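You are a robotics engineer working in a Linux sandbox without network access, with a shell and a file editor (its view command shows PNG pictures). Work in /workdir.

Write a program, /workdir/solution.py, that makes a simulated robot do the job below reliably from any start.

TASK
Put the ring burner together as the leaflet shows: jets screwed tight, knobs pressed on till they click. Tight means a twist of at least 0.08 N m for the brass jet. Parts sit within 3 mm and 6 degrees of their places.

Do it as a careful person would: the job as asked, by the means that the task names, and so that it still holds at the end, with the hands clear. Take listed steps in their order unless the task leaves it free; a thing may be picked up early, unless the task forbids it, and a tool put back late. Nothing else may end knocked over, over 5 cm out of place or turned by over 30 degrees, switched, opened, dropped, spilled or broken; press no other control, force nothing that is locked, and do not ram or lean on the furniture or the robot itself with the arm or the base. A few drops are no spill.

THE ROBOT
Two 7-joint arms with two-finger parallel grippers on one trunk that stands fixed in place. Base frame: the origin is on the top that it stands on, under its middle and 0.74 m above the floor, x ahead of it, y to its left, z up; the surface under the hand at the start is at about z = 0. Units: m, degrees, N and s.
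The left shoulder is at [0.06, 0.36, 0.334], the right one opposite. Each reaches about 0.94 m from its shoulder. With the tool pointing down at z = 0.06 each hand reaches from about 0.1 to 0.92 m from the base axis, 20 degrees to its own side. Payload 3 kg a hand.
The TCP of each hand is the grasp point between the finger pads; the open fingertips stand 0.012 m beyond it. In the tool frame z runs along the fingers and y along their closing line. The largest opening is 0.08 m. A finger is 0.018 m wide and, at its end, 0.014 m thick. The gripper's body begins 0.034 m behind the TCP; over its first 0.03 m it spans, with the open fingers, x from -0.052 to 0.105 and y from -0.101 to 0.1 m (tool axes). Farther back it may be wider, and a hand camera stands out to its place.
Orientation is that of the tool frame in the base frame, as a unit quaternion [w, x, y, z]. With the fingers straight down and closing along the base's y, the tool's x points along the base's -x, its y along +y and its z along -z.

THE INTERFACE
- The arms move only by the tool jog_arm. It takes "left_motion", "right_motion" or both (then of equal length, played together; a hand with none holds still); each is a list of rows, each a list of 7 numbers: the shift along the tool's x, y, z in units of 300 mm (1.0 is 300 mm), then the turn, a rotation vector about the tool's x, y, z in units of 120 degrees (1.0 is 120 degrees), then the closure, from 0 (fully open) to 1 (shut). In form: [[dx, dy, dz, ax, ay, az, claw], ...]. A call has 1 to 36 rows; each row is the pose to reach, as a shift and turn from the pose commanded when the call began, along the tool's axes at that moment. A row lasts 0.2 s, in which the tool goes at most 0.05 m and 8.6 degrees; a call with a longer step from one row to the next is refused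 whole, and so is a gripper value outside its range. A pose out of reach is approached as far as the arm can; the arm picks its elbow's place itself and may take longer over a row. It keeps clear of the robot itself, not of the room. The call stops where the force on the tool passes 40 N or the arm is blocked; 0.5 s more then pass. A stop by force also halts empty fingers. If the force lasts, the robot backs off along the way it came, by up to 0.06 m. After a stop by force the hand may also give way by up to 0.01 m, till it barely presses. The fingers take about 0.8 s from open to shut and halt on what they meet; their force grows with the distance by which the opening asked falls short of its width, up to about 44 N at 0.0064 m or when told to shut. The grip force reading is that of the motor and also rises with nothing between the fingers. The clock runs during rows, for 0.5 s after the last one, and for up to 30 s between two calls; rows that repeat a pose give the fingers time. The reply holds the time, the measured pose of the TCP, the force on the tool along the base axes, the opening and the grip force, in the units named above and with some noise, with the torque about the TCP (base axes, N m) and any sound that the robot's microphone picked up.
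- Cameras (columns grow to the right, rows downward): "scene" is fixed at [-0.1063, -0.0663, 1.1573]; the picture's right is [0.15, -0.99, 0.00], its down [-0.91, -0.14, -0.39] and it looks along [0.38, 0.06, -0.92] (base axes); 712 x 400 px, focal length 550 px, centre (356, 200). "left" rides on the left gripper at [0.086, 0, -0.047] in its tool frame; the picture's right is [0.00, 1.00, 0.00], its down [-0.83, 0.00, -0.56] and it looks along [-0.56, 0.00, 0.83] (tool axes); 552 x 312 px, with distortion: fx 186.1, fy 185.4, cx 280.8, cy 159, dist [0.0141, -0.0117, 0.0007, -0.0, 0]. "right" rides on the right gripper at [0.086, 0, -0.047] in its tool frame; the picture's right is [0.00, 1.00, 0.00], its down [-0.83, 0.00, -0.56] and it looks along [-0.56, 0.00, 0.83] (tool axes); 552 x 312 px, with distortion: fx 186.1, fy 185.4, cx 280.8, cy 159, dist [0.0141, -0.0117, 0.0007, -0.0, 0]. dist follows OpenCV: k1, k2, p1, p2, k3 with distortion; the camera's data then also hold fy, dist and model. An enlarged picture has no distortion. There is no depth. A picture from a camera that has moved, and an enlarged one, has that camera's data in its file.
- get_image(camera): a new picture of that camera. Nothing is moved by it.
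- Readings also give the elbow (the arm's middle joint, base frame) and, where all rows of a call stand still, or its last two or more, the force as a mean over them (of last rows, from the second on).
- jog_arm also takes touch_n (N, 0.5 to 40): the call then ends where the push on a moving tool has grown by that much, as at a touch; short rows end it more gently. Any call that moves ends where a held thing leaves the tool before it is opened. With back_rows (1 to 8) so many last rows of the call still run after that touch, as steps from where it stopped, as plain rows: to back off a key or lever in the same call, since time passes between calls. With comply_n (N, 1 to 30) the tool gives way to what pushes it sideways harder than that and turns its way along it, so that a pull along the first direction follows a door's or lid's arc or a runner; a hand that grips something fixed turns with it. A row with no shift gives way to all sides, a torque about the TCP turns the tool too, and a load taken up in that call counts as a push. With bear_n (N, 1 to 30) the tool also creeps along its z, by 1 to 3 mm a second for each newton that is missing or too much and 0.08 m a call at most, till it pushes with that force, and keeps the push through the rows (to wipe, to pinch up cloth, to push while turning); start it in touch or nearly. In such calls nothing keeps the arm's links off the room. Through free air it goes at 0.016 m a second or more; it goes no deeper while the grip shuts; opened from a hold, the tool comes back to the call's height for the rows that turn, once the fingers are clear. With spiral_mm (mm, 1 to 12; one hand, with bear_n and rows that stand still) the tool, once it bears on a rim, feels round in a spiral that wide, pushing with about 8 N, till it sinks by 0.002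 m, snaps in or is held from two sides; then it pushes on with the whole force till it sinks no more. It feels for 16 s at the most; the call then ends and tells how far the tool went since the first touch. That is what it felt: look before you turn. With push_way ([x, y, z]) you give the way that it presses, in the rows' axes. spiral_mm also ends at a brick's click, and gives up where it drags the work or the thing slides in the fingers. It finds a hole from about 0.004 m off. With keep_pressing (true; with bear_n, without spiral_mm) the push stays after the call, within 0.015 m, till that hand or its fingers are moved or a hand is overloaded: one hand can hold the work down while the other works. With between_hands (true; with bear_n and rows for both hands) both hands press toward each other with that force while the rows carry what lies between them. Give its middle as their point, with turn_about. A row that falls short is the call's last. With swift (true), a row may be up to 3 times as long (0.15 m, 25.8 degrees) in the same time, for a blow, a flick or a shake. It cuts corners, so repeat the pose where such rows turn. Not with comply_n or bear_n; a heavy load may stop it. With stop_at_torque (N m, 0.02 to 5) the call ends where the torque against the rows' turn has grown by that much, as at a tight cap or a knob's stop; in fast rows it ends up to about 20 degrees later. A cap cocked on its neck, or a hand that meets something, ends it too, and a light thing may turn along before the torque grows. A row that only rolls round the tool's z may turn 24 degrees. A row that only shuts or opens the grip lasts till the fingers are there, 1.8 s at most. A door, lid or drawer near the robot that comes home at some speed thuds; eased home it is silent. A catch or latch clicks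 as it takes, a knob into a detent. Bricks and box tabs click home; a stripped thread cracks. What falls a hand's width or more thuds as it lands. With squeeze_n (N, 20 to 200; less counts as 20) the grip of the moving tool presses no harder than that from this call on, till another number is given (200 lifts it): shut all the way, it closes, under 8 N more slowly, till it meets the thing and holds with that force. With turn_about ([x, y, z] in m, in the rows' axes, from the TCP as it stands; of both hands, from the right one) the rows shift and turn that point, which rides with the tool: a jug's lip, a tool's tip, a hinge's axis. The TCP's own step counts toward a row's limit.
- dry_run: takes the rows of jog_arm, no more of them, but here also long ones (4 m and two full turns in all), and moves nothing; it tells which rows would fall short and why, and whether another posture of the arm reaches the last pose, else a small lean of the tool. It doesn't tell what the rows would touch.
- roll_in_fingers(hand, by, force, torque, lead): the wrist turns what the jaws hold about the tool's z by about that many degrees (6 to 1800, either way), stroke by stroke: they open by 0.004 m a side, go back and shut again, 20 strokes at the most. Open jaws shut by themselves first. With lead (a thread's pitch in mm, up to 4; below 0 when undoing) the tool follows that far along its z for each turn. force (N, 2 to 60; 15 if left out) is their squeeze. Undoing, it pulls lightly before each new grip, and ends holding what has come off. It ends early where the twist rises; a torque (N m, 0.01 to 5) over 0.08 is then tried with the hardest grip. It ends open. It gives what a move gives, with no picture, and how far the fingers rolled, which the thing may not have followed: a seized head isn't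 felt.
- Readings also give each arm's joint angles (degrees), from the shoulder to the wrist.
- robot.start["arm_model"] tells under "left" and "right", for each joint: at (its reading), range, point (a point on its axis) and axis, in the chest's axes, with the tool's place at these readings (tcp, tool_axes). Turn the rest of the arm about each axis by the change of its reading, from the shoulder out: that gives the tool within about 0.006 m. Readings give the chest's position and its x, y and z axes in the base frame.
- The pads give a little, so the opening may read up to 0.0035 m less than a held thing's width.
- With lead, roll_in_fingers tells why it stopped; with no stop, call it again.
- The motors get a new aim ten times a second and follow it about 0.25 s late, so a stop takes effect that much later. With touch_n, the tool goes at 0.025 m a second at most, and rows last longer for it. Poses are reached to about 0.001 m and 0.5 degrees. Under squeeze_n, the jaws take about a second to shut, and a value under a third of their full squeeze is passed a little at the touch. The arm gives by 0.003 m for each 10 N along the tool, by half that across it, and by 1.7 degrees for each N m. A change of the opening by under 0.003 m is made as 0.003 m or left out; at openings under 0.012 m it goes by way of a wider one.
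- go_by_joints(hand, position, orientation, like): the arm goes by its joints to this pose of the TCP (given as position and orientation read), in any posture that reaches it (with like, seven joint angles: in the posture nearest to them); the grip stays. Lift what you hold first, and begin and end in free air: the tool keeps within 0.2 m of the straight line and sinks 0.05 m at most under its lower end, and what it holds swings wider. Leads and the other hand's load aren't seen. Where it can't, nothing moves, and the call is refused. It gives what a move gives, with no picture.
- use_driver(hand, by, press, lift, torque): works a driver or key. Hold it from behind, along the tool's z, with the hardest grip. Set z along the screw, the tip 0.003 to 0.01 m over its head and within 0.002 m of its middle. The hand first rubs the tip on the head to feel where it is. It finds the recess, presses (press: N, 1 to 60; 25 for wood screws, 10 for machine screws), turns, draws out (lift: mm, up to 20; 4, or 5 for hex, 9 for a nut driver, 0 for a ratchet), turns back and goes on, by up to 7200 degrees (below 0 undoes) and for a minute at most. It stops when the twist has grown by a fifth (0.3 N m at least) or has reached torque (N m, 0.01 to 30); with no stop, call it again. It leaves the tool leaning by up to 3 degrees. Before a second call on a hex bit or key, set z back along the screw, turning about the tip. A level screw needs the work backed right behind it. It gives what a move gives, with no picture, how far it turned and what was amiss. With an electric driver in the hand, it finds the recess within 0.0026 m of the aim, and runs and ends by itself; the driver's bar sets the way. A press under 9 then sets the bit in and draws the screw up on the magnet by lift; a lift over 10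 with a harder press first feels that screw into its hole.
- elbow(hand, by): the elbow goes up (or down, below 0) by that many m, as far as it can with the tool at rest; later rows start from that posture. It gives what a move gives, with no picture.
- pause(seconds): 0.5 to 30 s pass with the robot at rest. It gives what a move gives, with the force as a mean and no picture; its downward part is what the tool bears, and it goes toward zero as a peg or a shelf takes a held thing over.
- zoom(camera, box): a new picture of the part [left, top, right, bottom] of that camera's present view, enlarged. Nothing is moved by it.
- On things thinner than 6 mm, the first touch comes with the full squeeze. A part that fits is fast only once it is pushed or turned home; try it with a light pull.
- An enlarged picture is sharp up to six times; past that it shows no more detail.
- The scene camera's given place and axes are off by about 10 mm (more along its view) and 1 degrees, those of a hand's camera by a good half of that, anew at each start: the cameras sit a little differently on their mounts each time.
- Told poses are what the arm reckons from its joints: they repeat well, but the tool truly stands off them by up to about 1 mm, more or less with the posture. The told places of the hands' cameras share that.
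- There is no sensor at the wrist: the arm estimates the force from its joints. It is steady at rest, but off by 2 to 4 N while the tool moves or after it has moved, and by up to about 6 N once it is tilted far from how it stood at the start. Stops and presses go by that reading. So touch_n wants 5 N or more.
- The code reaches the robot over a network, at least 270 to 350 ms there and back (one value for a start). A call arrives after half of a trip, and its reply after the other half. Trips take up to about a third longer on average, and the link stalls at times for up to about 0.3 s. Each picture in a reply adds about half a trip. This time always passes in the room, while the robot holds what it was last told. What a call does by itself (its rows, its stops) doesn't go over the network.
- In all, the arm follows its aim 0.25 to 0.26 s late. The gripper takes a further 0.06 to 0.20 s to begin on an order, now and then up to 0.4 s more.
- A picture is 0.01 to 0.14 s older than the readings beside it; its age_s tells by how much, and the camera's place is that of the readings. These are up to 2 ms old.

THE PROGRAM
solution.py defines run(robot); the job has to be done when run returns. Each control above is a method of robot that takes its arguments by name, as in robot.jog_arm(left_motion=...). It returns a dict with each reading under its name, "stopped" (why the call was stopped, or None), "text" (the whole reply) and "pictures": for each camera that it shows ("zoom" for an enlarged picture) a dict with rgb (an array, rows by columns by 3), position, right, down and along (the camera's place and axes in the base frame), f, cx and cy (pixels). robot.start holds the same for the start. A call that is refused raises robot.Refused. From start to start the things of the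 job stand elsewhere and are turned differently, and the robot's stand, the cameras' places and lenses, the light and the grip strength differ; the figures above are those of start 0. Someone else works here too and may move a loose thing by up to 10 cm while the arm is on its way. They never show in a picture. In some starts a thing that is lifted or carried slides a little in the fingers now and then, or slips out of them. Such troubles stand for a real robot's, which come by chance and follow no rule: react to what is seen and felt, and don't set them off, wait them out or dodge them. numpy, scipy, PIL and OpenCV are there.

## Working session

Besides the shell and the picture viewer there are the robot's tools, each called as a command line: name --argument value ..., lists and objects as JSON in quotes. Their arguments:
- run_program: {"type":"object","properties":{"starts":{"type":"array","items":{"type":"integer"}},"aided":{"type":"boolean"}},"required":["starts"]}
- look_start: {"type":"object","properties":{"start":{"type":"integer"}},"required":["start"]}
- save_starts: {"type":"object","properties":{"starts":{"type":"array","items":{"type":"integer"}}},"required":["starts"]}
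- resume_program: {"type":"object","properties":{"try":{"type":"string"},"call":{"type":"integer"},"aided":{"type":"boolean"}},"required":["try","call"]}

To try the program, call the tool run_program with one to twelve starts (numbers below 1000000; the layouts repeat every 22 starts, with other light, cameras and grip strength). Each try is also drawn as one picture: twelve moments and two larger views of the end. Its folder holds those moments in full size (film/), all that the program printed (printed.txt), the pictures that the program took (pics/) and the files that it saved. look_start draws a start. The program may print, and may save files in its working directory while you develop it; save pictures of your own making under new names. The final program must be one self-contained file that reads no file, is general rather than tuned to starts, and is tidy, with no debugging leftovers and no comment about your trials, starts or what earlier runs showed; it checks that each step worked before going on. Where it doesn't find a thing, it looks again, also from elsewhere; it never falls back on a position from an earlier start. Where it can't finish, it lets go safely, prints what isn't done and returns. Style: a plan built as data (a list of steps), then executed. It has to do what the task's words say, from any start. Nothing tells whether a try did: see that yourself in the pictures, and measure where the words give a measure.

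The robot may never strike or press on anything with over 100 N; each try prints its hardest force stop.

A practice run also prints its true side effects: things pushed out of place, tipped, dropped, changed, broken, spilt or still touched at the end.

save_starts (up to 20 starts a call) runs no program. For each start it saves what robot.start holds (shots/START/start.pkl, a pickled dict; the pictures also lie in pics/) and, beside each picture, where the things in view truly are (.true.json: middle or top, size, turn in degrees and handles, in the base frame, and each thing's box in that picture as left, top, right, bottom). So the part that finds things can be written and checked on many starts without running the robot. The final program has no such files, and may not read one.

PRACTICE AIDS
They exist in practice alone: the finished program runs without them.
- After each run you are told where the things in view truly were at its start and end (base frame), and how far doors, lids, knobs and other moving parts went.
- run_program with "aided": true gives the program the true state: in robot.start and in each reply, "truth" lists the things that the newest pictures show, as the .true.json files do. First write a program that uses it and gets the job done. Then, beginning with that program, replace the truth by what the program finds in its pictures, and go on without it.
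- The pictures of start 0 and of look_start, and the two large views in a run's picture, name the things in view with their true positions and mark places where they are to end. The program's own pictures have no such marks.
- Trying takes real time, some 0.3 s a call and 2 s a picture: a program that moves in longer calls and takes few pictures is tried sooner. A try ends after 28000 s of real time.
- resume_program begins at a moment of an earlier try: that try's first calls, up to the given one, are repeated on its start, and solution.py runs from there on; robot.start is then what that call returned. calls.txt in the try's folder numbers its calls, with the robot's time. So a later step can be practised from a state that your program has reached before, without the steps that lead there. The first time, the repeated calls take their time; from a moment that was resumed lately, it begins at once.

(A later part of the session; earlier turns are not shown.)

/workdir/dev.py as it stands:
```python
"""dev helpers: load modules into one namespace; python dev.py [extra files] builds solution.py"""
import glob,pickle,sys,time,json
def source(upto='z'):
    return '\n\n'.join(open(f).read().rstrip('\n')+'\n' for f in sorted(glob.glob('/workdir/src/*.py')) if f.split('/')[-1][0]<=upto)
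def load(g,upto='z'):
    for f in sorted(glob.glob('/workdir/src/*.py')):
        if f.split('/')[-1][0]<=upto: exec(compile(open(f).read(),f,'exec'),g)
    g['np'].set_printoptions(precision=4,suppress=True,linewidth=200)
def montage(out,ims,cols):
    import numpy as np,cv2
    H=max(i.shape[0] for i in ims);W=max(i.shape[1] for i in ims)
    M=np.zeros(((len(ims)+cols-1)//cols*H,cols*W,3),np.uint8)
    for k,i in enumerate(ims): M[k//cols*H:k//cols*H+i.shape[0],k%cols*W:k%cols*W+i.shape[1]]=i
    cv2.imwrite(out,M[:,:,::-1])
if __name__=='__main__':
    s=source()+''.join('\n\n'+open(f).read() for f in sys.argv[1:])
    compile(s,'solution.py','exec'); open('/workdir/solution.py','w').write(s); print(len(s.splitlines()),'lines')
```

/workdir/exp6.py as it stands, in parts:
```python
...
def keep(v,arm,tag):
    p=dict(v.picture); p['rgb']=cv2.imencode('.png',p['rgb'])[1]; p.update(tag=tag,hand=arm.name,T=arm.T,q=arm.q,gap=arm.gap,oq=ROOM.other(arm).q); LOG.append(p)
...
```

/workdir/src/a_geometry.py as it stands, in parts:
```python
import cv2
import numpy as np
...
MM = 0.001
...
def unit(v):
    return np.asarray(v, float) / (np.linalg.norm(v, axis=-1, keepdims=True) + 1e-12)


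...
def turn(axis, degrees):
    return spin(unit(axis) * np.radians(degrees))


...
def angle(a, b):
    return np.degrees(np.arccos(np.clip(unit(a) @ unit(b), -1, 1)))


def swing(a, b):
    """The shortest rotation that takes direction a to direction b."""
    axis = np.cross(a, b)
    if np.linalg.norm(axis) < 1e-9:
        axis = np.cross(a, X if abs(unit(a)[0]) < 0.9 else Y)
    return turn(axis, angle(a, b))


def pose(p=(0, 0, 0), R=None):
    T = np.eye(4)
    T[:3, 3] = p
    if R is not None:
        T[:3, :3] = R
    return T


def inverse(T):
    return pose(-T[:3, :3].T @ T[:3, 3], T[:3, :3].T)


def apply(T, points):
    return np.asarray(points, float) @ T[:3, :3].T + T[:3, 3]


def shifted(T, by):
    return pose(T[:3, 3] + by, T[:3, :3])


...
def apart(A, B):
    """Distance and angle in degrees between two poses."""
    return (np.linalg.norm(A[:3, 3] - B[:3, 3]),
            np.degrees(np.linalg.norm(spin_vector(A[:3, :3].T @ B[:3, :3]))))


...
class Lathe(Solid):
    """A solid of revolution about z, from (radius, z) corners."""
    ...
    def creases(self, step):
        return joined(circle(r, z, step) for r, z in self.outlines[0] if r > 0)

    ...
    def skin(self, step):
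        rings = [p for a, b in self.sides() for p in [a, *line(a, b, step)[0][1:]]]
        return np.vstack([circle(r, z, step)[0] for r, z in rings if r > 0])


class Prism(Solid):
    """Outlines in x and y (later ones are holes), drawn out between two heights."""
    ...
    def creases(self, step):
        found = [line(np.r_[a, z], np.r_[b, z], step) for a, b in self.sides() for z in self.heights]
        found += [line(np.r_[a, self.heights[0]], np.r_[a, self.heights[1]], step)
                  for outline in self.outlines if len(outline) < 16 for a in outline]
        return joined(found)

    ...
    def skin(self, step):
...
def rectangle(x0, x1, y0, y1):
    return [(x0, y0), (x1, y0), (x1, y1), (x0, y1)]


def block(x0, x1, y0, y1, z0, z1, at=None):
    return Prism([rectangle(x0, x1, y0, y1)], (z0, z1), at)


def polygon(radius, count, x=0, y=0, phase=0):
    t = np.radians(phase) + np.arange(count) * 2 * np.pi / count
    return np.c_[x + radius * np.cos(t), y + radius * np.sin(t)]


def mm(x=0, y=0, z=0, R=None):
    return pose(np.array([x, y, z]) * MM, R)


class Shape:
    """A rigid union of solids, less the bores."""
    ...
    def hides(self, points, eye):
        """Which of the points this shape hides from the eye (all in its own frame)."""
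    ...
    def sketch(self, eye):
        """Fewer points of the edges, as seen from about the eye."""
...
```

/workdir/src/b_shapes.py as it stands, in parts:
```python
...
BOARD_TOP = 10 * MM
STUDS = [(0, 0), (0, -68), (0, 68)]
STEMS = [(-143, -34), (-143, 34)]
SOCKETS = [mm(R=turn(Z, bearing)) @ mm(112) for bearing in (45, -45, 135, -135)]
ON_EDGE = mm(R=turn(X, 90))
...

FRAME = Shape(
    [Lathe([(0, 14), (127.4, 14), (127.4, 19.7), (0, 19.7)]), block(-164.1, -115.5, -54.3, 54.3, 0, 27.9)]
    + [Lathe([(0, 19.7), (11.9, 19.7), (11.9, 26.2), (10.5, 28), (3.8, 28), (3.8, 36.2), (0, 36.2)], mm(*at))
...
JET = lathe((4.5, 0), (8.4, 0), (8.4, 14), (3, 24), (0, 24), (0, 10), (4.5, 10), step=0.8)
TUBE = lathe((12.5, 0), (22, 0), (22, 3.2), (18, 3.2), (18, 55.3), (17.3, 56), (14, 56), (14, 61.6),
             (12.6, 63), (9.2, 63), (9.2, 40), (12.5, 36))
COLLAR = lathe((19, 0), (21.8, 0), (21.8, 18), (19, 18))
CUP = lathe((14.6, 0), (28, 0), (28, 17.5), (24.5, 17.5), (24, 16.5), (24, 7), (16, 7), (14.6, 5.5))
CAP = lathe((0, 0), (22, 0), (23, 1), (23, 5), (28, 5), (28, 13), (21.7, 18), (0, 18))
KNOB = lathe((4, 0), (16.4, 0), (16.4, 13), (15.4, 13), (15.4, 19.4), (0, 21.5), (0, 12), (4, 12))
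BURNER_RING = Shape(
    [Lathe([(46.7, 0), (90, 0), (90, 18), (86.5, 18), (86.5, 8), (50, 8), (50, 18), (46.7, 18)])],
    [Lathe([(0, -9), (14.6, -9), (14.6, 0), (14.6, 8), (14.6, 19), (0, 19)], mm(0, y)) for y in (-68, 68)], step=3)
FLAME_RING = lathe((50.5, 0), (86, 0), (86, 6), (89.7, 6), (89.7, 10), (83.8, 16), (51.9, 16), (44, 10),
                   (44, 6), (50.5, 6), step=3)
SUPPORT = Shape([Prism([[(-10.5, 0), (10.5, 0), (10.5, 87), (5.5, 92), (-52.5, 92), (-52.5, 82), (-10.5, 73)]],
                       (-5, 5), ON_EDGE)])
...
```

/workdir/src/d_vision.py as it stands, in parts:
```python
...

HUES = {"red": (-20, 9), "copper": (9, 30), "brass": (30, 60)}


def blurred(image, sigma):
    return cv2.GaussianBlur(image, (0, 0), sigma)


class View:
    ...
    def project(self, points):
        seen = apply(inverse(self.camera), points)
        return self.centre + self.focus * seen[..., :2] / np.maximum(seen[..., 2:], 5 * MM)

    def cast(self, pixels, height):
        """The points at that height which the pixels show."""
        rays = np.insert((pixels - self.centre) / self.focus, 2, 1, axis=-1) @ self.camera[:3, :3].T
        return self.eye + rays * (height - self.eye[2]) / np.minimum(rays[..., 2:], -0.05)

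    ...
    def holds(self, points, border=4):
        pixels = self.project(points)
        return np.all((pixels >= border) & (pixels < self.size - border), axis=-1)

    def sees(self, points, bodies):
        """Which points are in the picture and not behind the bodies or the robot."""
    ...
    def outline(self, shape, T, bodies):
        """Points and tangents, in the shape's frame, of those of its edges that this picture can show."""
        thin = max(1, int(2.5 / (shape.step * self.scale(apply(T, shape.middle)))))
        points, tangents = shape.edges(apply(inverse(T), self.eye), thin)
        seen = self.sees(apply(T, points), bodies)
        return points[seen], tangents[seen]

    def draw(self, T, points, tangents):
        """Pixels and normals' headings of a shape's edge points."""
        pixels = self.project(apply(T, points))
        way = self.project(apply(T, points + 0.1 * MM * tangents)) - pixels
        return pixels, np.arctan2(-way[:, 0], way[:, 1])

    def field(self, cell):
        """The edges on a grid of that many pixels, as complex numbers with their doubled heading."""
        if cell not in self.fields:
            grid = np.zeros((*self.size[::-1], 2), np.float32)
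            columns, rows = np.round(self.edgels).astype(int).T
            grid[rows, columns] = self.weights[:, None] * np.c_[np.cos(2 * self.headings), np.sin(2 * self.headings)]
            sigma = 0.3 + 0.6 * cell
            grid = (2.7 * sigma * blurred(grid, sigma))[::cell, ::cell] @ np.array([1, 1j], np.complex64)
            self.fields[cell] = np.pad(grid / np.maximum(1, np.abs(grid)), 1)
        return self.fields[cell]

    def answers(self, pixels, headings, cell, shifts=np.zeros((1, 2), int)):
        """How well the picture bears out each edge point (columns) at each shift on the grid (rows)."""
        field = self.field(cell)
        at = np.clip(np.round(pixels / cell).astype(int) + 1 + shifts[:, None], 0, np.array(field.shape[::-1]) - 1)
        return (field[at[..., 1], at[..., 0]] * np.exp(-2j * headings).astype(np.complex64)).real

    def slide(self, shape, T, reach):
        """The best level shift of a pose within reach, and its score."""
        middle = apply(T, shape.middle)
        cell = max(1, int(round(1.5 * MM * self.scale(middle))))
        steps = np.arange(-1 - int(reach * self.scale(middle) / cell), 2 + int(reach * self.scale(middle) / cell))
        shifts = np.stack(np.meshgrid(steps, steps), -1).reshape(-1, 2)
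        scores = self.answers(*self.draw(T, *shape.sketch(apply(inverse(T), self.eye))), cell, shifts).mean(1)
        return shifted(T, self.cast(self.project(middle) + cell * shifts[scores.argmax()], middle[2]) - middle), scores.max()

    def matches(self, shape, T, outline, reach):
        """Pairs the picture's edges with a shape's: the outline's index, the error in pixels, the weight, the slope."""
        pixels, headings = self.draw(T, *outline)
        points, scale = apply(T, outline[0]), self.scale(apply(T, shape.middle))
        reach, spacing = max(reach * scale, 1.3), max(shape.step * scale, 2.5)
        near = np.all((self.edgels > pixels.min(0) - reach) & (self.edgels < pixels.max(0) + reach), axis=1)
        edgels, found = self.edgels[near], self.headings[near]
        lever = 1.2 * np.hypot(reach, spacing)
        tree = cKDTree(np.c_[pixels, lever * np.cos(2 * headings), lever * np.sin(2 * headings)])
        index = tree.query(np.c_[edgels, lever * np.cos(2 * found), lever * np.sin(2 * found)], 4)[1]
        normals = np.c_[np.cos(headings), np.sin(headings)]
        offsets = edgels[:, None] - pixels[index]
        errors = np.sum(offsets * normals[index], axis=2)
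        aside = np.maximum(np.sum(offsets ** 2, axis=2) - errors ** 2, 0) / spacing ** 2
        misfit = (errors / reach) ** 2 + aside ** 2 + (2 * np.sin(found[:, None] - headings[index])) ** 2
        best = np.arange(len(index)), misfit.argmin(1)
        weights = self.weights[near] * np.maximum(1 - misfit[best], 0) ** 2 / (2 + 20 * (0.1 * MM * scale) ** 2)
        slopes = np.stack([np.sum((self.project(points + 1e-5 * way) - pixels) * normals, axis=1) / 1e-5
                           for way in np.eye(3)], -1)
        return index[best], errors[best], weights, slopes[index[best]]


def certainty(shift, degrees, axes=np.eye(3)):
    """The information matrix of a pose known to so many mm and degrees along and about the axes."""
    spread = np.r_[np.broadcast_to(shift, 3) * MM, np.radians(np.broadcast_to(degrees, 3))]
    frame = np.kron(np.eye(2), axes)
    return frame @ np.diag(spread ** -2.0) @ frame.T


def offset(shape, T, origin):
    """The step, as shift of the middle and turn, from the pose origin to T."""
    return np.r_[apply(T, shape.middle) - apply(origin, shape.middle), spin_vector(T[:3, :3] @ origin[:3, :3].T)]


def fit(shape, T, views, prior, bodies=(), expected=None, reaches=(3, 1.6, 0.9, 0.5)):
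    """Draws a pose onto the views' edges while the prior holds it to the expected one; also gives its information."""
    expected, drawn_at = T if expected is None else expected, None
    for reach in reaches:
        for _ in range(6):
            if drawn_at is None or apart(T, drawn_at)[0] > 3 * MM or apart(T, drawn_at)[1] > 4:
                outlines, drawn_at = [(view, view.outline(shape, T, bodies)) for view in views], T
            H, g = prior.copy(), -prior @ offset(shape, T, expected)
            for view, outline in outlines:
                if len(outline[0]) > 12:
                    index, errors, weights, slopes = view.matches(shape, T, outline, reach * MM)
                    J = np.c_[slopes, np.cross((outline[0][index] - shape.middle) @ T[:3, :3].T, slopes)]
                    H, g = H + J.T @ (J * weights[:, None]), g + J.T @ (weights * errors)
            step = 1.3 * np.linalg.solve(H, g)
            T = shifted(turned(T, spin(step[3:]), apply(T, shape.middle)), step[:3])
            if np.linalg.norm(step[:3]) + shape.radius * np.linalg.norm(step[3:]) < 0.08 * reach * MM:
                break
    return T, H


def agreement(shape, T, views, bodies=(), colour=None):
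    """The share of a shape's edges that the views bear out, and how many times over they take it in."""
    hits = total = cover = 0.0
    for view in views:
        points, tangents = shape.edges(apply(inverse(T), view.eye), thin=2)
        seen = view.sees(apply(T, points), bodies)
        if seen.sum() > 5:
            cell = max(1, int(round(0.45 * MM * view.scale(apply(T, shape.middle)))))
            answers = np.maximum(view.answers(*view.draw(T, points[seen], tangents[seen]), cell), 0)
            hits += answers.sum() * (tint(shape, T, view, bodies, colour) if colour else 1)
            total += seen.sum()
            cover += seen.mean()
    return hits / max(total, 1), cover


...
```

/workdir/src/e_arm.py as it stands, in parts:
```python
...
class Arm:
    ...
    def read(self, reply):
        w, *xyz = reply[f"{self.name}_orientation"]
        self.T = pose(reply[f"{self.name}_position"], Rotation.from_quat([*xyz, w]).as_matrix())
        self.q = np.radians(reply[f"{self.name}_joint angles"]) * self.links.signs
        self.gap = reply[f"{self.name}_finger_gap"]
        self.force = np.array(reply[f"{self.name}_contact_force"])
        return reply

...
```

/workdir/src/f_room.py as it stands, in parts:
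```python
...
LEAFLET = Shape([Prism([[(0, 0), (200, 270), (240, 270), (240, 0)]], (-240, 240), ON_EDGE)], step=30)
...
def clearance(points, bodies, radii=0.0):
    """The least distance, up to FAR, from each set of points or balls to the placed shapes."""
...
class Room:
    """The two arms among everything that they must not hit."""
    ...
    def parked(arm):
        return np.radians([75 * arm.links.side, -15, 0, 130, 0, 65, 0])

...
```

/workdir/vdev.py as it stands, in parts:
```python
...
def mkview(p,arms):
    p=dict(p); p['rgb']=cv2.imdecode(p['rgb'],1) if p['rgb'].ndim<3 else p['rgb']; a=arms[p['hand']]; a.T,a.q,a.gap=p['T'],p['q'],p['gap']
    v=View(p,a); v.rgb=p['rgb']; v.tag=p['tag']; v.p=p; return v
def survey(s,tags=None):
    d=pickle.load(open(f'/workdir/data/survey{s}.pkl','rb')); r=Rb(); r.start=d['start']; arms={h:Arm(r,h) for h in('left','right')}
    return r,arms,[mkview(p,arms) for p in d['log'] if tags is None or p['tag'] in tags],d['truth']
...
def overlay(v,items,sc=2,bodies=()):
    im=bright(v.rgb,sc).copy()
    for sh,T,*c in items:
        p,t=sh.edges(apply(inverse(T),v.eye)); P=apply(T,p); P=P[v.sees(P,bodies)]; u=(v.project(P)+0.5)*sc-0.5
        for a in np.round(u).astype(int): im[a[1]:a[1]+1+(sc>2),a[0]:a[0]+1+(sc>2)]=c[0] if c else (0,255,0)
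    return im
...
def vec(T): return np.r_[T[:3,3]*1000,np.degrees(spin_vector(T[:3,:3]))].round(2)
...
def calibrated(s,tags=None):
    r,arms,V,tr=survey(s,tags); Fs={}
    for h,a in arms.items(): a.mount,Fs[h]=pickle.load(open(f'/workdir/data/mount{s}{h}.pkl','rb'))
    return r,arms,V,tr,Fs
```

```bash
cd /workdir && python - <<'E'
s=open('src/b_shapes.py').read()
s=s.replace('''FRAME = Shape(
    [Lathe([(0, 14), (127.4, 14), (127.4, 19.7), (0, 19.7)]), block(''','''BOARD = Shape([block(-190, 150, -440, 440, -10, 0)], step=6)
FRAME = Shape(
    [Lathe([(0, 0), (115, 0), (115, 14), (127.4, 14), (127.4, 19.7), (0, 19.7)]),
     block(''')
open('src/b_shapes.py','w').write(s)
E
cat > src/g_search.py <<'E'
# ---------------------------------------------------------------- finding things

CELL = 20 * MM
ROUND_ATTITUDES = ([np.eye(3), turn(X, 180)] + [turn(Z, yaw) @ turn(Y, 20) for yaw in range(0, 360, 45)]
                   + [turn(Z, yaw) @ turn(Y, 90) for yaw in range(0, 360, 15)])
RING_ATTITUDES = [np.eye(3), turn(X, 180)] + [turn(Z, yaw) @ turn(Y, 6) for yaw in range(0, 360, 90)]
FLAT_ATTITUDES = [turn(Z, yaw) @ turn(X, roll) for roll in (0, 90, -90) for yaw in range(0, 360, 12)]


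def find_frame(views):
    """Roughly where the frame stands, from the pattern of its brass studs and stems."""
    marks = []
    for view in views:
        _, _, stats, middles = cv2.connectedComponentsWithStats(view.colours["brass"].astype(np.uint8))
        for area, point in zip(stats[1:, cv2.CC_STAT_AREA], view.cast(middles[1:], 40 * MM)):
            if 150 < area / (MM * view.scale(point)) ** 2 < 900:
                marks.append(point * (1, 1, 0))
    pattern, guesses = np.c_[STUDS + STEMS, np.zeros(5)] * MM, []
    for a, b in itertools.permutations(marks, 2):
        if abs(np.linalg.norm(b - a) - np.linalg.norm(pattern[2] - pattern[1])) < 12 * MM:
            T = pose((a + b) / 2, np.c_[np.cross(unit(b - a), Z), unit(b - a), Z])
            guesses.append((cKDTree(marks).query(apply(T, pattern))[0].max(), shifted(T, BOARD_TOP * Z)))
    miss, T = min(guesses, key=lambda guess: guess[0], default=(np.inf, None))
    return T if miss < 14 * MM else None


def floors(places, bodies):
    """The points above these places of the table on which something could rest."""
    columns = np.insert(places, 2, 0, axis=1)[:, None] + np.arange(-1, 150, 2)[:, None] * MM * Z
    solid = (clearance(columns[..., None, :], bodies) < 0) | (columns[..., 2] < 0)
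    top = solid[:, :-8] & ~np.any([solid[:, k:k - 8 or None] for k in range(1, 9)], axis=0)
    return columns[:, :-8][top] + MM * Z


def resting(shape, R, point):
    """The pose with that orientation in which the shape rests above the point."""
    return pose(point - (*R[:2] @ shape.middle, (shape.creases[0] @ R[2]).min()), R)


def hints(view, colour, bodies):
    """The pixels near which there is something of that colour that the known bodies don't explain."""
    mask = view.colours[colour].astype(np.uint8)
    if colour == "grey":
        known = [view.project(apply(T, shape.sketch(apply(inverse(T), view.eye))[0])) for shape, T in bodies + view.hand]
        loose = (cKDTree(np.vstack(known)).query(view.edgels)[0] > 6) & (view.weights > 0.7)
        edges = np.zeros(mask.shape, np.float32)
        edges[tuple(np.round(view.edgels[loose]).astype(int).T[::-1])] = 1
        scale = MM * view.scale(view.cast(view.centre, 0))
        mask &= blurred(edges, 6 * scale) * scale > 0.04
    return cv2.distanceTransform(1 - cv2.morphologyEx(mask, cv2.MORPH_OPEN, np.ones((4, 4))), cv2.DIST_L2, 3)


def guesses(kind, view, spots, bodies):
    """Scored first guesses at the poses of things of that kind that rest near the spots."""
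    shape, found = kind.shape, []
    spots = spots[view.holds(spots, -shape.radius * view.scale(view.cast(view.centre, 0)) / 3)]
    if not len(spots):
        return found
    away = hints(view, kind.colour, bodies)
    probes = shape.skin()[::len(shape.skin()) // 40] - shape.middle * (1, 1, 0)
    for spot in spots:
        points = (spot + probes)[view.holds(spot + probes)]
        columns, rows = np.round(view.project(points)).astype(int).T
        if (len(points) > len(probes) / 2 and np.mean(away[rows, columns] < kind.slack * view.scale(spot)) > 0.75
                and view.sees(points, bodies).mean() > 0.4):
            found += [view.slide(shape, resting(shape, R, spot), 0.7 * CELL) for R in kind.attitudes]
    return found


def settle(kind, T, views, bodies):
    """Fits a guess to the views; where it comes out nearly level on a floor, it is set level on it."""
    shape = kind.shape
    T = fit(shape, T, views, certainty((10, 10, 5), 10), bodies)[0]
    middle = apply(T, shape.middle)
    for floor in floors(middle[None, :2], bodies):
        level = resting(shape, swing(T[:3, 2], Z) @ T[:3, :3], floor)
        if np.radians(angle(T[:3, 2], Z)) * shape.radius < 2.5 * MM and abs(level[2, 3] - T[2, 3]) < 3 * MM:
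            return fit(shape, level, views, certainty((5, 5, 0.5), (0.2, 0.2, 10)), bodies, reaches=(1.6, 0.9, 0.5))[0]
    return T


def search(kind, count, views, places, bodies):
    """The poses of up to so many things of that kind near the places."""
    shape, spots, bodies = kind.shape, floors(places, bodies), list(bodies)
    ranked = sorted((guess for view in views for guess in guesses(kind, view, spots, bodies)), key=lambda g: -g[1])
    tried, scored, found = [], [], []
    for T, score in ranked:
        near = [U for U in tried if np.linalg.norm(apply(T, shape.middle) - apply(U, shape.middle)) < 0.8 * shape.radius]
        if len(tried) >= 8 + 6 * count or score < 0.1:
            break
        if len(near) < 4 and all(angle(T[:3, 2], U[:3, 2]) > 4 or not kind.round for U in near):
            tried.append(T)
            showing = [view for view in views if view.holds(apply(T, shape.skin())).mean() > 0.3]
            T = settle(kind, T, showing, bodies)
            score, cover = agreement(shape, T, showing, bodies, kind.colour)
            scored.append((score * min(1.0, cover / 0.6), T))
    for score, T in sorted(scored, key=lambda entry: -entry[0]):
        if score > FOUND and len(found) < count and clearance(apply(T, shape.skin()), bodies) > -4 * MM:
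            found.append(T)
            bodies.append((shape, T))
            LAST.append(score)
        elif clearance(apply(T, shape.skin()), bodies) > -4 * MM: MISS.append(score)
    return found
E
cat >> src/b_shapes.py <<'E'
E
cat > src/h_kinds.py <<'E'
FOUND=0.25
LAST=[];MISS=[]
Kind = namedtuple("Kind", "name shape colour attitudes slack round")
KINDS = [(Kind("flame ring", FLAME_RING, "brass", RING_ATTITUDES, 10*MM, True),1),
 (Kind("cap", CAP, "brass", ROUND_ATTITUDES, 8*MM, True),1),
 (Kind("support", SUPPORT, "black", FLAT_ATTITUDES, 30*MM, False),4),
 (Kind("collar", COLLAR, "copper", ROUND_ATTITUDES, 12*MM, True),3),
 (Kind("knob", KNOB, "red", ROUND_ATTITUDES, 10*MM, True),2),
 (Kind("jet", JET, "brass", ROUND_ATTITUDES, 14*MM, True),3),
 (Kind("burner ring", BURNER_RING, "grey", RING_ATTITUDES, 10*MM, True),1),
 (Kind("tube", TUBE, "grey", ROUND_ATTITUDES, 10*MM, True),3),
 (Kind("cup", CUP, "grey", ROUND_ATTITUDES, 8*MM, True),1)]
E
sed -i 's/^import cv2/import itertools\nfrom collections import namedtuple\n\nimport cv2/' src/a_geometry.py
cat > tmp/t10.py <<'E'
exec(open('/workdir/vdev.py').read())
NAMES={'mixing tube':'tube','copper air collar':'collar','burner ring':'burner ring','centre burner cup':'cup','brass flame ring':'flame ring','brass flame cap':'cap','pan support':'support','brass jet':'jet'}
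for s in map(int,sys.argv[1:]):
    r,arms,V,tr=survey(s,['survey']); F0=find_frame(V)
    r,arms,V,tr,Fs=calibrated(s,['survey']); F=Fs['left']
    print('START',s,'frame',None if F0 is None else vec(inverse(F)@F0)[[0,1,5]])
    room=Room(r); bodies=room.fixtures+[(LEAFLET,F@mm(145,0,-10)),(BOARD,F),(FRAME,F)]
    places=np.stack(np.meshgrid(np.arange(0.06,0.7,CELL),np.arange(-0.82,0.7,CELL)),-1).reshape(-1,2); res={}
    for kind,n in KINDS:
        t=time.time(); LAST.clear(); MISS.clear(); found=search(kind,n,V,places,bodies); bodies+=[(kind.shape,T) for T in found]; res[kind.name]=found
        tt=[x for x in tr if NAMES.get(x['name'])==kind.name]; out=[]
        for T,sc in zip(found,LAST):
            m=apply(T,kind.shape.middle); b=min(tt,key=lambda x:np.linalg.norm(m-x['centre']),default=None)
            e=f"{np.linalg.norm(m-b['centre'])*1000:.1f}mm t{angle(T[:3,2],Z):.0f}/{b['tilt']}" if b and np.linalg.norm(m-b['centre'])<0.03 else f"?{m.round(3)} t{angle(T[:3,2],Z):.0f}"
            out.append(f'{sc:.2f} {e}')
        print(f' {kind.name} {len(found)}/{n}',' | '.join(out),f'next {max(MISS,default=0):.2f} {time.time()-t:.0f}s',flush=True)
    pickle.dump(res,open(f'data/found{s}.pkl','wb'))
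E
(python tmp/t10.py 0 > tmp/o1 2>&1 &  python tmp/t10.py 5 > tmp/o2 2>&1; wait); cat tmp/o1 tmp/o2
```

```text
START 0 frame [ 3.35 -2.3   0.19]
 flame ring 1/1 0.53 1.1mm t0/0 next 0.53 3s
 cap 1/1 0.44 1.3mm t0/0 next 0.44 6s
 support 4/4 0.51 3.0mm t3/0 | 0.49 2.1mm t0/0 | 0.49 2.1mm t0/0 | 0.49 2.1mm t0/0 next 0.49 136s
 collar 3/3 0.50 0.5mm t155/25 | 0.46 0.5mm t25/25 | 0.45 0.9mm t23/22 next 0.42 7s
 knob 2/2 0.61 ?[0.133 0.02  0.01 ] t14 | 0.60 ?[0.133 0.02  0.01 ] t14 next 0.57 3s
 jet 3/3 0.51 ?[ 0.243 -0.001  0.081] t17 | 0.42 ?[0.378 0.03  0.052] t13 | 0.41 ?[ 0.239 -0.069  0.05 ] t26 next 0.41 19s
 burner ring 1/1 0.48 1.3mm t1/0 next 0.37 5s
 tube 3/3 0.49 0.6mm t0/0 | 0.44 1.0mm t0/0 | 0.36 5.2mm t90/90 next 0.30 25s
 cup 1/1 0.41 0.8mm t0/0 next 0.29 11s
START 5 frame [-7.85 -3.79 -0.17]
 flame ring 1/1 0.59 1.3mm t0/0 next 0.58 2s
 cap 1/1 0.53 1.2mm t0/0 next 0.25 5s
 support 4/4 0.57 1.4mm t0/0 | 0.56 1.4mm t0/0 | 0.56 1.4mm t0/0 | 0.56 1.4mm t0/0 next 0.54 147s
 collar 3/3 0.65 1.0mm t0/0 | 0.65 1.3mm t178/0 | 0.65 0.7mm t179/0 next 0.64 6s
 knob 2/2 0.58 ?[ 0.138 -0.199  0.009] t16 | 0.58 ?[ 0.138 -0.199  0.009] t16 next 0.56 4s
 jet 3/3 0.45 ?[ 0.239 -0.167  0.05 ] t34 | 0.43 ?[ 0.37  -0.359  0.015] t91 | 0.38 ?[ 0.375 -0.2    0.065] t23 next 0.35 17s
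 burner ring 1/1 0.52 0.6mm t1/0 next 0.38 6s
 tube 3/3 0.61 0.7mm t0/0 | 0.58 0.7mm t0/0 | 0.38 6.7mm t11/0 next 0.33 29s
 cup 1/1 0.42 2.0mm t19/12 next 0.42 13s
```

```bash
cd /workdir && python - <<'E'
import pickle,numpy as np
np.set_printoptions(precision=3,suppress=True)
for r in ('006','007','009'):
    L=pickle.load(open(f'runs/{r}_start0/log.pkl','rb'))
    print(r,len(L),list(L[0].keys()))
    print([ (p.get('tag'),p.get('hand'),round(p['f'])) for p in L])
E
```

```text
006 45 ['position', 'right', 'down', 'along', 'f', 'cx', 'cy', 'fy', 'dist', 'model', 'age_s', 'rgb', 'tag', 'hand', 'truth', 'tcp', 'gap']
[('jet_w', 'right', 186), ('jet', 'right', 1123), ('jet_w', 'right', 186), ('jet', 'right', 1121), ('jet_w', 'right', 186), ('jet', 'right', 1121), ('jetl', 'right', 1121), ('jetl2', 'right', 1121), ('fring_w', 'right', 186), ('fring', 'right', 491), ('fring_w', 'right', 186), ('fring', 'right', 583), ('sup_w', 'right', 186), ('sup', 'right', 656), ('sup_w', 'right', 186), ('sup', 'right', 656), ('valve_w', 'right', 186), ('valve', 'right', 778), ('valve_w', 'right', 186), ('valve', 'right', 988), ('valve_w', 'right', 186), ('valve', 'right', 788), ('socket_w', 'right', 186), ('socket', 'right', 1042), ('socket_w', 'right', 186), ('socket', 'right', 1040), ('cap_w', 'right', 186), ('cap', 'right', 1040), ('cap_w', 'right', 186), ('cap', 'right', 1121), ('cup_w', 'right', 186), ('cup', 'right', 1040), ('cup_w', 'right', 186), ('cup', 'right', 1121), ('tubel', 'right', 1123), ('collar', 'right', 1123), ('tube', 'right', 767), ('tube_w', 'right', 186), ('tube', 'right', 972), ('tube_w', 'right', 186), ('tube', 'right', 859), ('bring_w', 'right', 186), ('bring', 'right', 520), ('bring_w', 'right', 186), ('bring', 'right', 627)]
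007 23 ['position', 'right', 'down', 'along', 'f', 'cx', 'cy', 'fy', 'dist', 'model', 'age_s', 'rgb', 'tag', 'hand', 'truth', 'tcp', 'gap']
[('grip_w', 'left', 186), ('grip', 'left', 368), ('grip', 'left', 1123), ('grip_w', 'left', 186), ('grip', 'left', 368), ('grip', 'left', 1123), ('jet', 'left', 1121), ('jet_own', 'right', 667), ('jet_u', 'left', 1121), ('sup', 'left', 621), ('sup_own', 'right', 327), ('fring', 'left', 400), ('fring_own', 'right', 240), ('fring_u', 'left', 437), ('tube', 'left', 870), ('tube_own', 'right', 504), ('tube_u', 'left', 800), ('cap', 'right', 1121), ('cap_own', 'left', 528), ('cap_u', 'right', 1121), ('bring', 'right', 758), ('bring_own', 'left', 235), ('bring_u', 'right', 656)]
009 15 ['position', 'right', 'down', 'along', 'f', 'cx', 'cy', 'age_s', 'rgb', 'tag', 'hand', 'truth', 'tcp', 'gap']
[('hover', 'right', 598), ('side', 'left', 1121), ('touch', 'left', 1121), ('bear', 'left', 1121), ('rolled', 'left', 1121), ('rolled', 'left', 1121), ('rolled', 'left', 1121), ('done', 'left', 1121), ('done', 'right', 1061), ('knob', 'right', 1042), ('k_w', 'right', 186), ('knob', 'right', 972), ('k_w', 'right', 186), ('knob', 'right', 1005), ('k_w', 'right', 186)]
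```

```bash
cd /workdir && cat >> vdev.py <<'E'
def closeups():
    r,arms,V,tr,Fs=calibrated(0,['none']); out={}
    for run in ('006','009'):
        for p in pickle.load(open(f'/workdir/runs/{run}_start0/log.pkl','rb')):
            if p['f']<200: continue
            p=dict(p,T=np.eye(4),q=Room.parked(arms[p['hand']])); out.setdefault(p['tag'],[]).append(mkview(p,arms))
    return out,Fs
E
cat > tmp/t11.py <<'E'
exec(open('/workdir/vdev.py').read())
C,Fs=closeups(); found=pickle.load(open('data/found0.pkl','rb')); K={k.name:k for k,n in KINDS}
bodies=[(BOARD,Fs['right'])]; ims=[]; keep={}
for tag,name in [('jet','jet'),('jetl','jet'),('cap','cap'),('cup','cup'),('tubel','tube'),('collar','collar'),('tube','tube'),('knob','knob'),('fring','flame ring'),('bring','burner ring'),('sup','support')]:
    vs=C[tag]; k=K[name]; c=vs[0].cast(vs[0].centre,0.02)
    places=c[:2]+np.stack(np.meshgrid(*[np.arange(-2,3)*CELL]*2),-1).reshape(-1,2); LAST.clear()
    f=search(k,1,vs[:1] if tag=='knob' else vs,places,bodies)
    if not f: print(tag,'none'); continue
    T=f[0]; print(tag,vec(T),LAST); keep[tag]=T
    ims+=[overlay(v,[(k.shape,T)],1) for v in vs[:2]]
pickle.dump(keep,open('tmp/keep.pkl','wb'))
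dev.montage('tmp/a.png',ims,4)
E
python tmp/t11.py
```

```text
jet [ 374.83 -247.86   15.37   89.76   28.2  -122.58] [np.float64(0.6504855465579342)]
jetl none
cap [ 395.97  175.28    9.89    0.65    0.49 -177.07] [np.float64(0.5615760305083495)]
cup [204.44 199.82  10.27  -0.09  -0.22   1.88] [np.float64(0.578532854715983)]
tubel [174.53 266.11  26.41   9.69  89.95 -17.14] [np.float64(0.5583313245813555)]
collar none
tube none
knob [ 149.1  -159.93    3.14   -0.06   -1.23    2.77] [np.float64(0.6560037573989557)]
fring [ 520.99 -396.71   10.53    0.02   -0.19    4.55] [np.float64(0.5305008006886849)]
bring none
sup none
```

View /workdir/tmp/a.png

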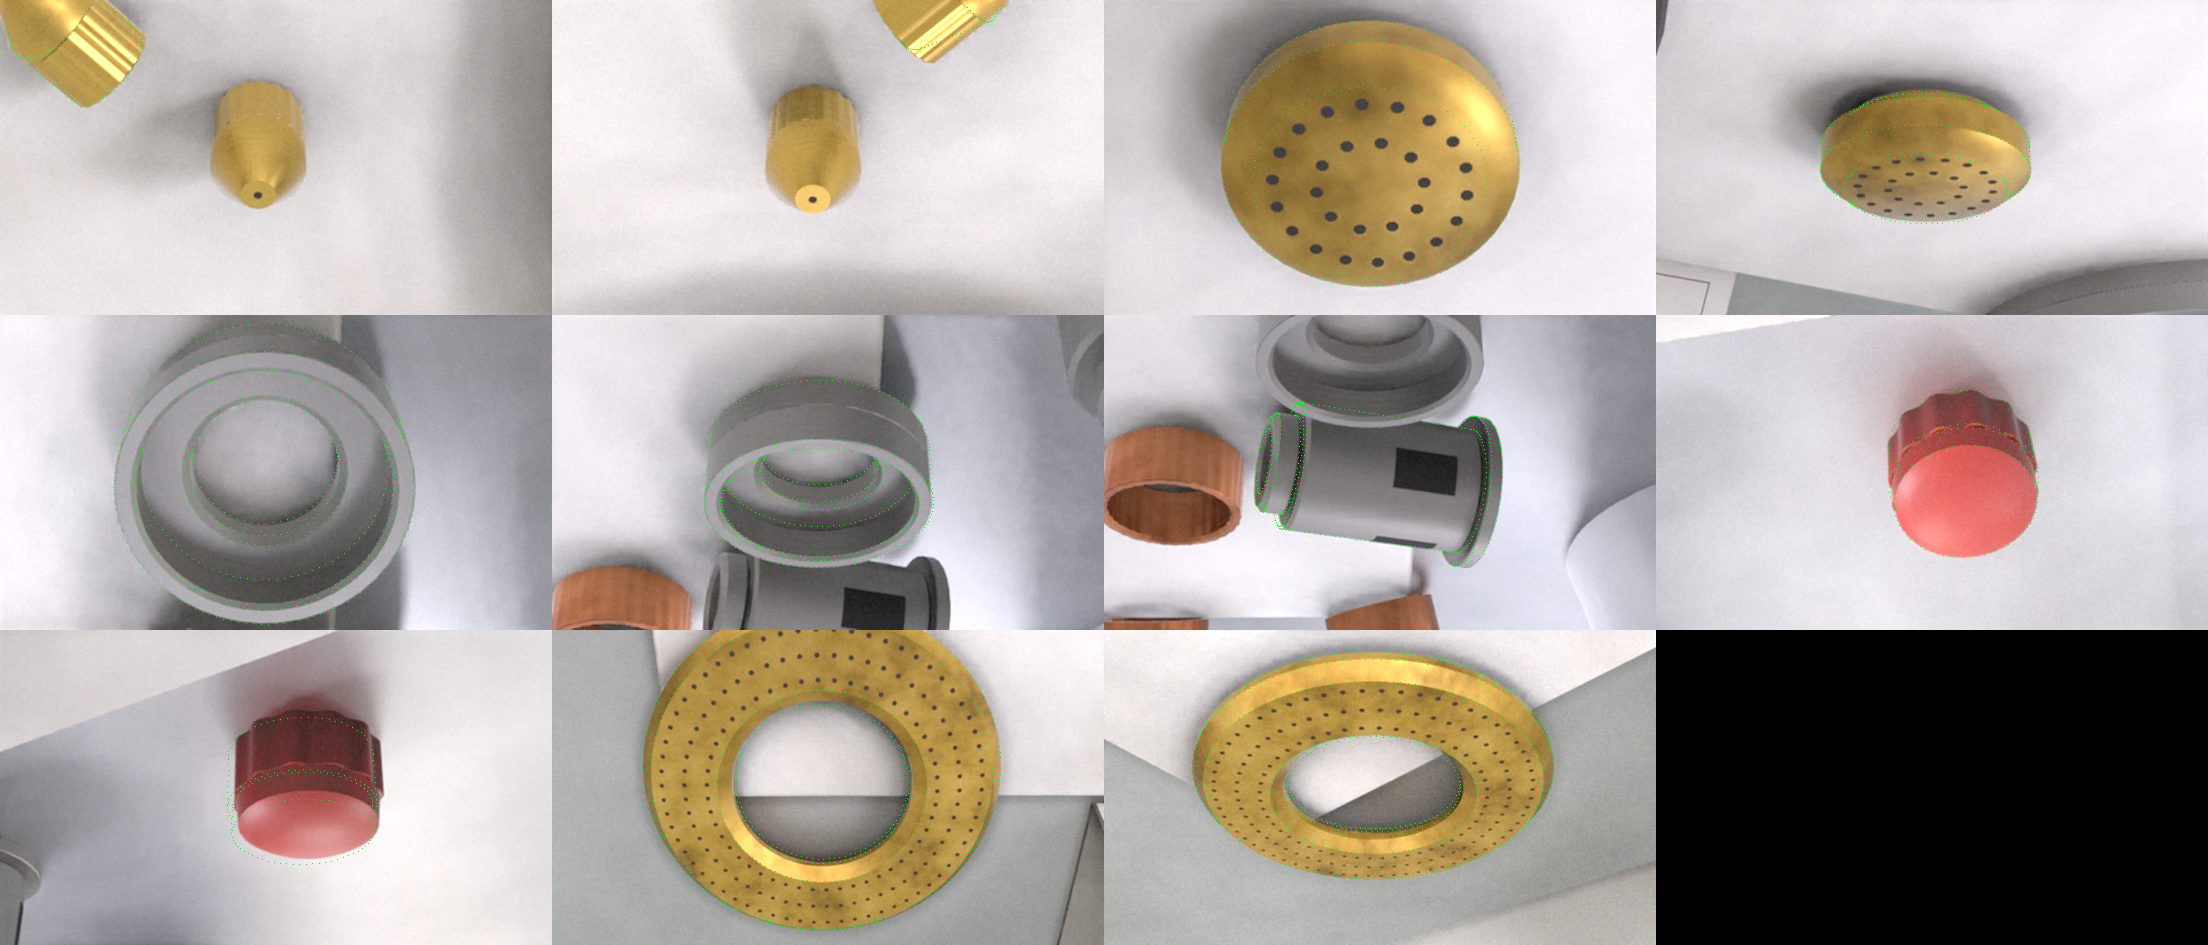

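```bash
cd /workdir && python - <<'E'
s=open('src/d_vision.py').read()
s=s.replace('''HUES = {"red": (-20, 9), "copper": (9, 30), "brass": (30, 60)}
''','''HUES = {"red": (-20, 9), "copper": (9, 30), "brass": (30, 60)}
MARGIN = 32
''')
s=s.replace("np.pad(grid / np.maximum(1, np.abs(grid)), 1)","np.pad(grid / np.maximum(1, np.abs(grid)), 2 * MARGIN)")
i=s.index("        field = self.field(cell)\n        at = np.clip");j=s.index("    def matches")
s=s[:i]+'''        field = self.field(cell)
        at = np.clip(np.round(pixels / cell).astype(int) + 2 * MARGIN, MARGIN, np.array(field.shape[::-1]) - MARGIN - 1)
        strides = np.array([1, field.shape[1]])
        return field.ravel()[at @ strides + (shifts @ strides)[:, None]] @ np.exp(-2j * headings).astype(np.complex64)

    def slide(self, shape, T, reach):
        """The best level shift of a pose within reach, and its score."""
        middle = apply(T, shape.middle)
        cell = max(1, int(round(1.5 * MM * self.scale(middle))))
        count = min(MARGIN, 1 + int(reach * self.scale(middle) / cell))
        shifts = np.indices((2 * count + 1,) * 2).reshape(2, -1).T - count
        pixels, headings = self.draw(T, *shape.sketch(apply(inverse(T), self.eye)))
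        scores = self.answers(pixels, headings, cell, shifts).real / len(pixels)
        return shifted(T, self.cast(self.project(middle) + cell * shifts[scores.argmax()], middle[2]) - middle), scores.max()

'''+s[j:]
s=s.replace('''        """How well the picture bears out each edge point (columns) at each shift on the grid (rows)."""''','''        """For each shift on the grid, how many of the edge points the picture bears out."""''')
s=s.replace('''.astype(np.complex64)

    def slide''','''.astype(np.complex64)

    def slide''')
s=s.replace('''            answers = np.maximum(view.answers(*view.draw(T, points[seen], tangents[seen]), cell), 0)
            hits += answers.sum() * (''','''            borne_out = view.answers(*view.draw(T, points[seen], tangents[seen]), cell)[0].real
            hits += borne_out * (''')
s=s.replace('''        return index[best], errors[best], weights, slopes[index[best]]
''','''        return index[best], errors[best], weights, slopes[index[best]]

    def covered(self, shape, T):
        """The pixels on or close to the shape."""
        pixels = np.indices(self.size[::-1] // 4)[::-1].reshape(2, -1).T * 4 + 1.5
        hit = shape.hides(apply(inverse(T), self.cast(pixels, -20 * MM)), apply(inverse(T), self.eye))
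        hit = cv2.dilate(hit.reshape(self.size[::-1] // 4).astype(np.uint8), np.ones((3, 3)))
        return cv2.resize(hit, tuple(map(int, self.size)), interpolation=cv2.INTER_NEAREST) > 0

    def explain(self, shape, T, colours=()):
        """Takes out what a known body accounts for: its edges, and all that has its colours within its outline."""
        pixels, headings = self.draw(T, *shape.edges(apply(inverse(T), self.eye)))
        reach = max(2.0, 0.8 * shape.step * self.scale(apply(T, shape.middle)))
        known = cKDTree(np.c_[pixels, reach * np.cos(2 * headings), reach * np.sin(2 * headings)])
        keep = known.query(np.c_[self.edgels, reach * np.cos(2 * self.headings), reach * np.sin(2 * self.headings)],
                           distance_upper_bound=reach)[0] > reach
        covered = self.covered(shape, T) if colours else None
        for name in colours:
            own = cv2.dilate(self.colours[name].astype(np.uint8), np.ones((3, 3))) & covered
            keep &= own[tuple(np.round(self.edgels).astype(int).T[::-1])] == 0
            self.colours[name] = self.colours[name] & ~covered
        self.edgels, self.headings, self.weights = self.edgels[keep], self.headings[keep], self.weights[keep]
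        self.fields = {}

    def hints(self, colour):
        """For each pixel, how many pixels away something of that colour is."""
        mask = self.colours[colour].astype(np.uint8)
        if colour == "grey":
            edges = np.zeros(mask.shape, np.float32)
            edges[tuple(np.round(self.edgels).astype(int).T[::-1])] = self.weights ** 2
            scale = MM * self.scale(self.cast(self.centre, 0))
            mask &= blurred(edges, 6 * scale) * scale > 0.04
        return cv2.distanceTransform(1 - cv2.morphologyEx(mask, cv2.MORPH_OPEN, np.ones((4, 4))), cv2.DIST_L2, 3)
''')
open('src/d_vision.py','w').write(s)

s=open('src/b_shapes.py').read()
i=s.index('FRAME = Shape(');j=s.index('JET = ')
s=s[:i]+'''FITTINGS = Shape(
    [Lathe([(0, 19.7), (11.9, 19.7), (11.9, 26.2), (10.5, 28), (3.8, 28), (3.8, 36.2), (0, 36.2)], mm(*at))
     for at in STUDS]
    + [Prism([polygon(11.1, 6)], (27.9, 36), mm(*at)) for at in STEMS]
    + [Lathe([(0, 36), (3.9, 36), (3.9, 47), (2.9, 48), (0, 48)], mm(*at)) for at in STEMS]
    + [Lathe([(0, 54.3), (4.2, 54.3), (4.2, 87), (0, 87)], mm(-143.5, 0, 20.3) @ ON_EDGE)])
FRAME = Shape(
    [Lathe([(0, 0), (115, 0), (115, 14), (127.4, 14), (127.4, 19.7), (0, 19.7)]),
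     block(-164.1, -115.5, -54.3, 54.3, 0, 27.9), *FITTINGS.solids]
    + [Prism([rectangle(-15.3, 15.3, -9.3, 9.3), rectangle(-12.4, 12.4, -6.4, 6.4)], (19.7, 62), at)
       for at in SOCKETS])

'''+s[j:]
open('src/b_shapes.py','w').write(s)

s=open('src/g_search.py').read()
i=s.index('def hints(');j=s.index('def settle')
s=s[:i]+'''def guesses(kind, view, spots, bodies):
    """Scored first guesses at the poses of things of that kind that rest near the spots."""
    shape, away = kind.shape, view.hints(kind.colour)
    spots = spots[view.holds(spots, -shape.radius * view.scale(view.cast(view.centre, 0)))]
    slack = 0.7 * CELL * view.focus / np.linalg.norm(spots - view.eye, axis=1, keepdims=True)
    probes = shape.skin()[::len(shape.skin()) // 40]
    for R in kind.attitudes:
        rest = resting(shape, R, np.zeros(3))
        points = spots[:, None] + apply(rest, probes)
        inside = view.holds(points)
        columns, rows = np.moveaxis(np.clip(view.project(points), 0, view.size - 1).astype(int), -1, 0)
        hinted = inside & (away[rows, columns] < slack)
        for spot in spots[(inside.mean(1) > 0.4) & (hinted.sum(1) > 0.8 * inside.sum(1))]:
            yield view.slide(shape, shifted(rest, spot), 0.7 * CELL)


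'''+s[j:]
i=s.index('def search(')
s=s[:i]+'''def showing(views, shape, T):
    return [view for view in views if view.holds(apply(T, shape.creases[0][::20])).mean() > 0.3]


def likelihood(kind, T, views, bodies):
    """How well a pose agrees with the views; nothing if the thing would float or sink into something."""
    skin = apply(T, kind.shape.skin())
    if abs(min(clearance(skin, bodies), skin[:, 2].min())) > 5 * MM:
        return 0.0
    score, cover = agreement(kind.shape, T, showing(views, kind.shape, T), bodies, kind.colour)
    return score * min(1.0, cover / 0.6)


def search(kind, count, views, places, bodies):
    """The poses of up to so many things of that kind near the places; the views no longer show them afterwards."""
    shape, spots, bodies = kind.shape, floors(places, bodies), list(bodies)
    ranked = sorted((guess for view in views for guess in guesses(kind, view, spots, bodies)), key=lambda g: -g[1])
    tried, scored, found = [], [], []
    for T, score in ranked:
        near = [U for U in tried if np.linalg.norm(apply(T, shape.middle) - apply(U, shape.middle)) < 0.8 * shape.radius]
        if len(tried) >= 6 + 6 * count or score < 0.08:
            break
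        if len(near) < 5 and all(apart(T, U)[1] > 4 for U in near):
            tried.append(T)
            T = settle(kind, T, showing(views, shape, T), bodies)
            scored.append((likelihood(kind, T, views, bodies), T))
    for _, T in sorted(scored, key=lambda entry: -entry[0]):
        score = likelihood(kind, T, views, bodies)
        if len(found) < count and score > FOUND:
            found.append(T)
            bodies.append((shape, T))
            for view in showing(views, shape, T):
                view.explain(shape, T, [kind.colour] if kind.colour in HUES else [])
            LAST.append(score)
        else: MISS.append(score)
    return found
'''
open('src/g_search.py','w').write(s)
s=open('tmp/t10.py').read()
s=s.replace("    places=","""    t=time.time()
    for v in V:
        for sh,T in room.fixtures[1:]+[bodies[-3]]+v.hand: v.explain(sh,T,list(v.colours))
        v.explain(BOARD,F); v.explain(FRAME,F,['black']); v.explain(FITTINGS,F,['brass'])
    print('explain',time.time()-t)
    places=""")
open('tmp/t10.py','w').write(s)
E
(python tmp/t10.py 0 > tmp/o1 2>&1 &  python tmp/t10.py 5 > tmp/o2 2>&1; wait); cat tmp/o1 tmp/o2
```

```text
START 0 frame [ 3.35 -2.3   0.19]
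explain 2.114185333251953
 flame ring 1/1 0.53 1.1mm t0/0 next 0.00 4s
 cap 1/1 0.44 1.3mm t0/0 next 0.06 6s
 support 3/4 0.48 3.0mm t3/0 | 0.46 2.1mm t0/0 | 0.29 1.5mm t0/0 next 0.19 31s
 collar 3/3 0.49 0.5mm t155/25 | 0.44 0.9mm t23/22 | 0.33 0.3mm t179/0 next 0.00 10s
 knob 2/2 0.61 ?[0.133 0.02  0.01 ] t14 | 0.56 ?[ 0.147 -0.159  0.009] t173 next 0.00 5s
 jet 3/3 0.40 ?[ 0.366 -0.254  0.017] t86 | 0.40 1.0mm t0/0 | 0.28 ?[ 0.508 -0.201  0.017] t87 next 0.00 9s
 burner ring 1/1 0.47 1.3mm t1/0 next 0.04 3s
 tube 3/3 0.50 5.3mm t91/90 | 0.48 0.6mm t0/0 | 0.41 0.9mm t0/0 next 0.27 18s
 cup 1/1 0.40 0.8mm t0/0 next 0.19 22s
START 5 frame [-7.85 -3.79 -0.17]
explain 2.162519693374634
 flame ring 1/1 0.58 1.3mm t0/0 next 0.00 3s
 cap 1/1 0.53 1.1mm t0/0 next 0.01 6s
 support 4/4 0.54 1.5mm t0/0 | 0.50 1.5mm t0/0 | 0.36 1.6mm t1/0 | 0.30 4.0mm t0/0 next 0.13 35s
 collar 3/3 0.65 1.0mm t0/0 | 0.62 1.2mm t178/0 | 0.56 0.8mm t179/0 next 0.00 8s
 knob 2/2 0.57 ?[ 0.139 -0.199  0.008] t173 | 0.45 ?[ 0.266 -0.311  0.02 ] t0 next 0.00 6s
 jet 3/3 0.46 ?[ 0.438 -0.348  0.017] t91 | 0.40 ?[ 0.369 -0.359  0.016] t38 | 0.31 2.1mm t88/90 next 0.00 6s
 burner ring 1/1 0.49 0.6mm t1/0 next 0.10 4s
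 tube 3/3 0.61 0.7mm t0/0 | 0.58 0.7mm t0/0 | 0.29 2.5mm t90/94 next 0.24 24s
 cup 1/1 0.49 8.4mm t174/12 next 0.16 19s
```

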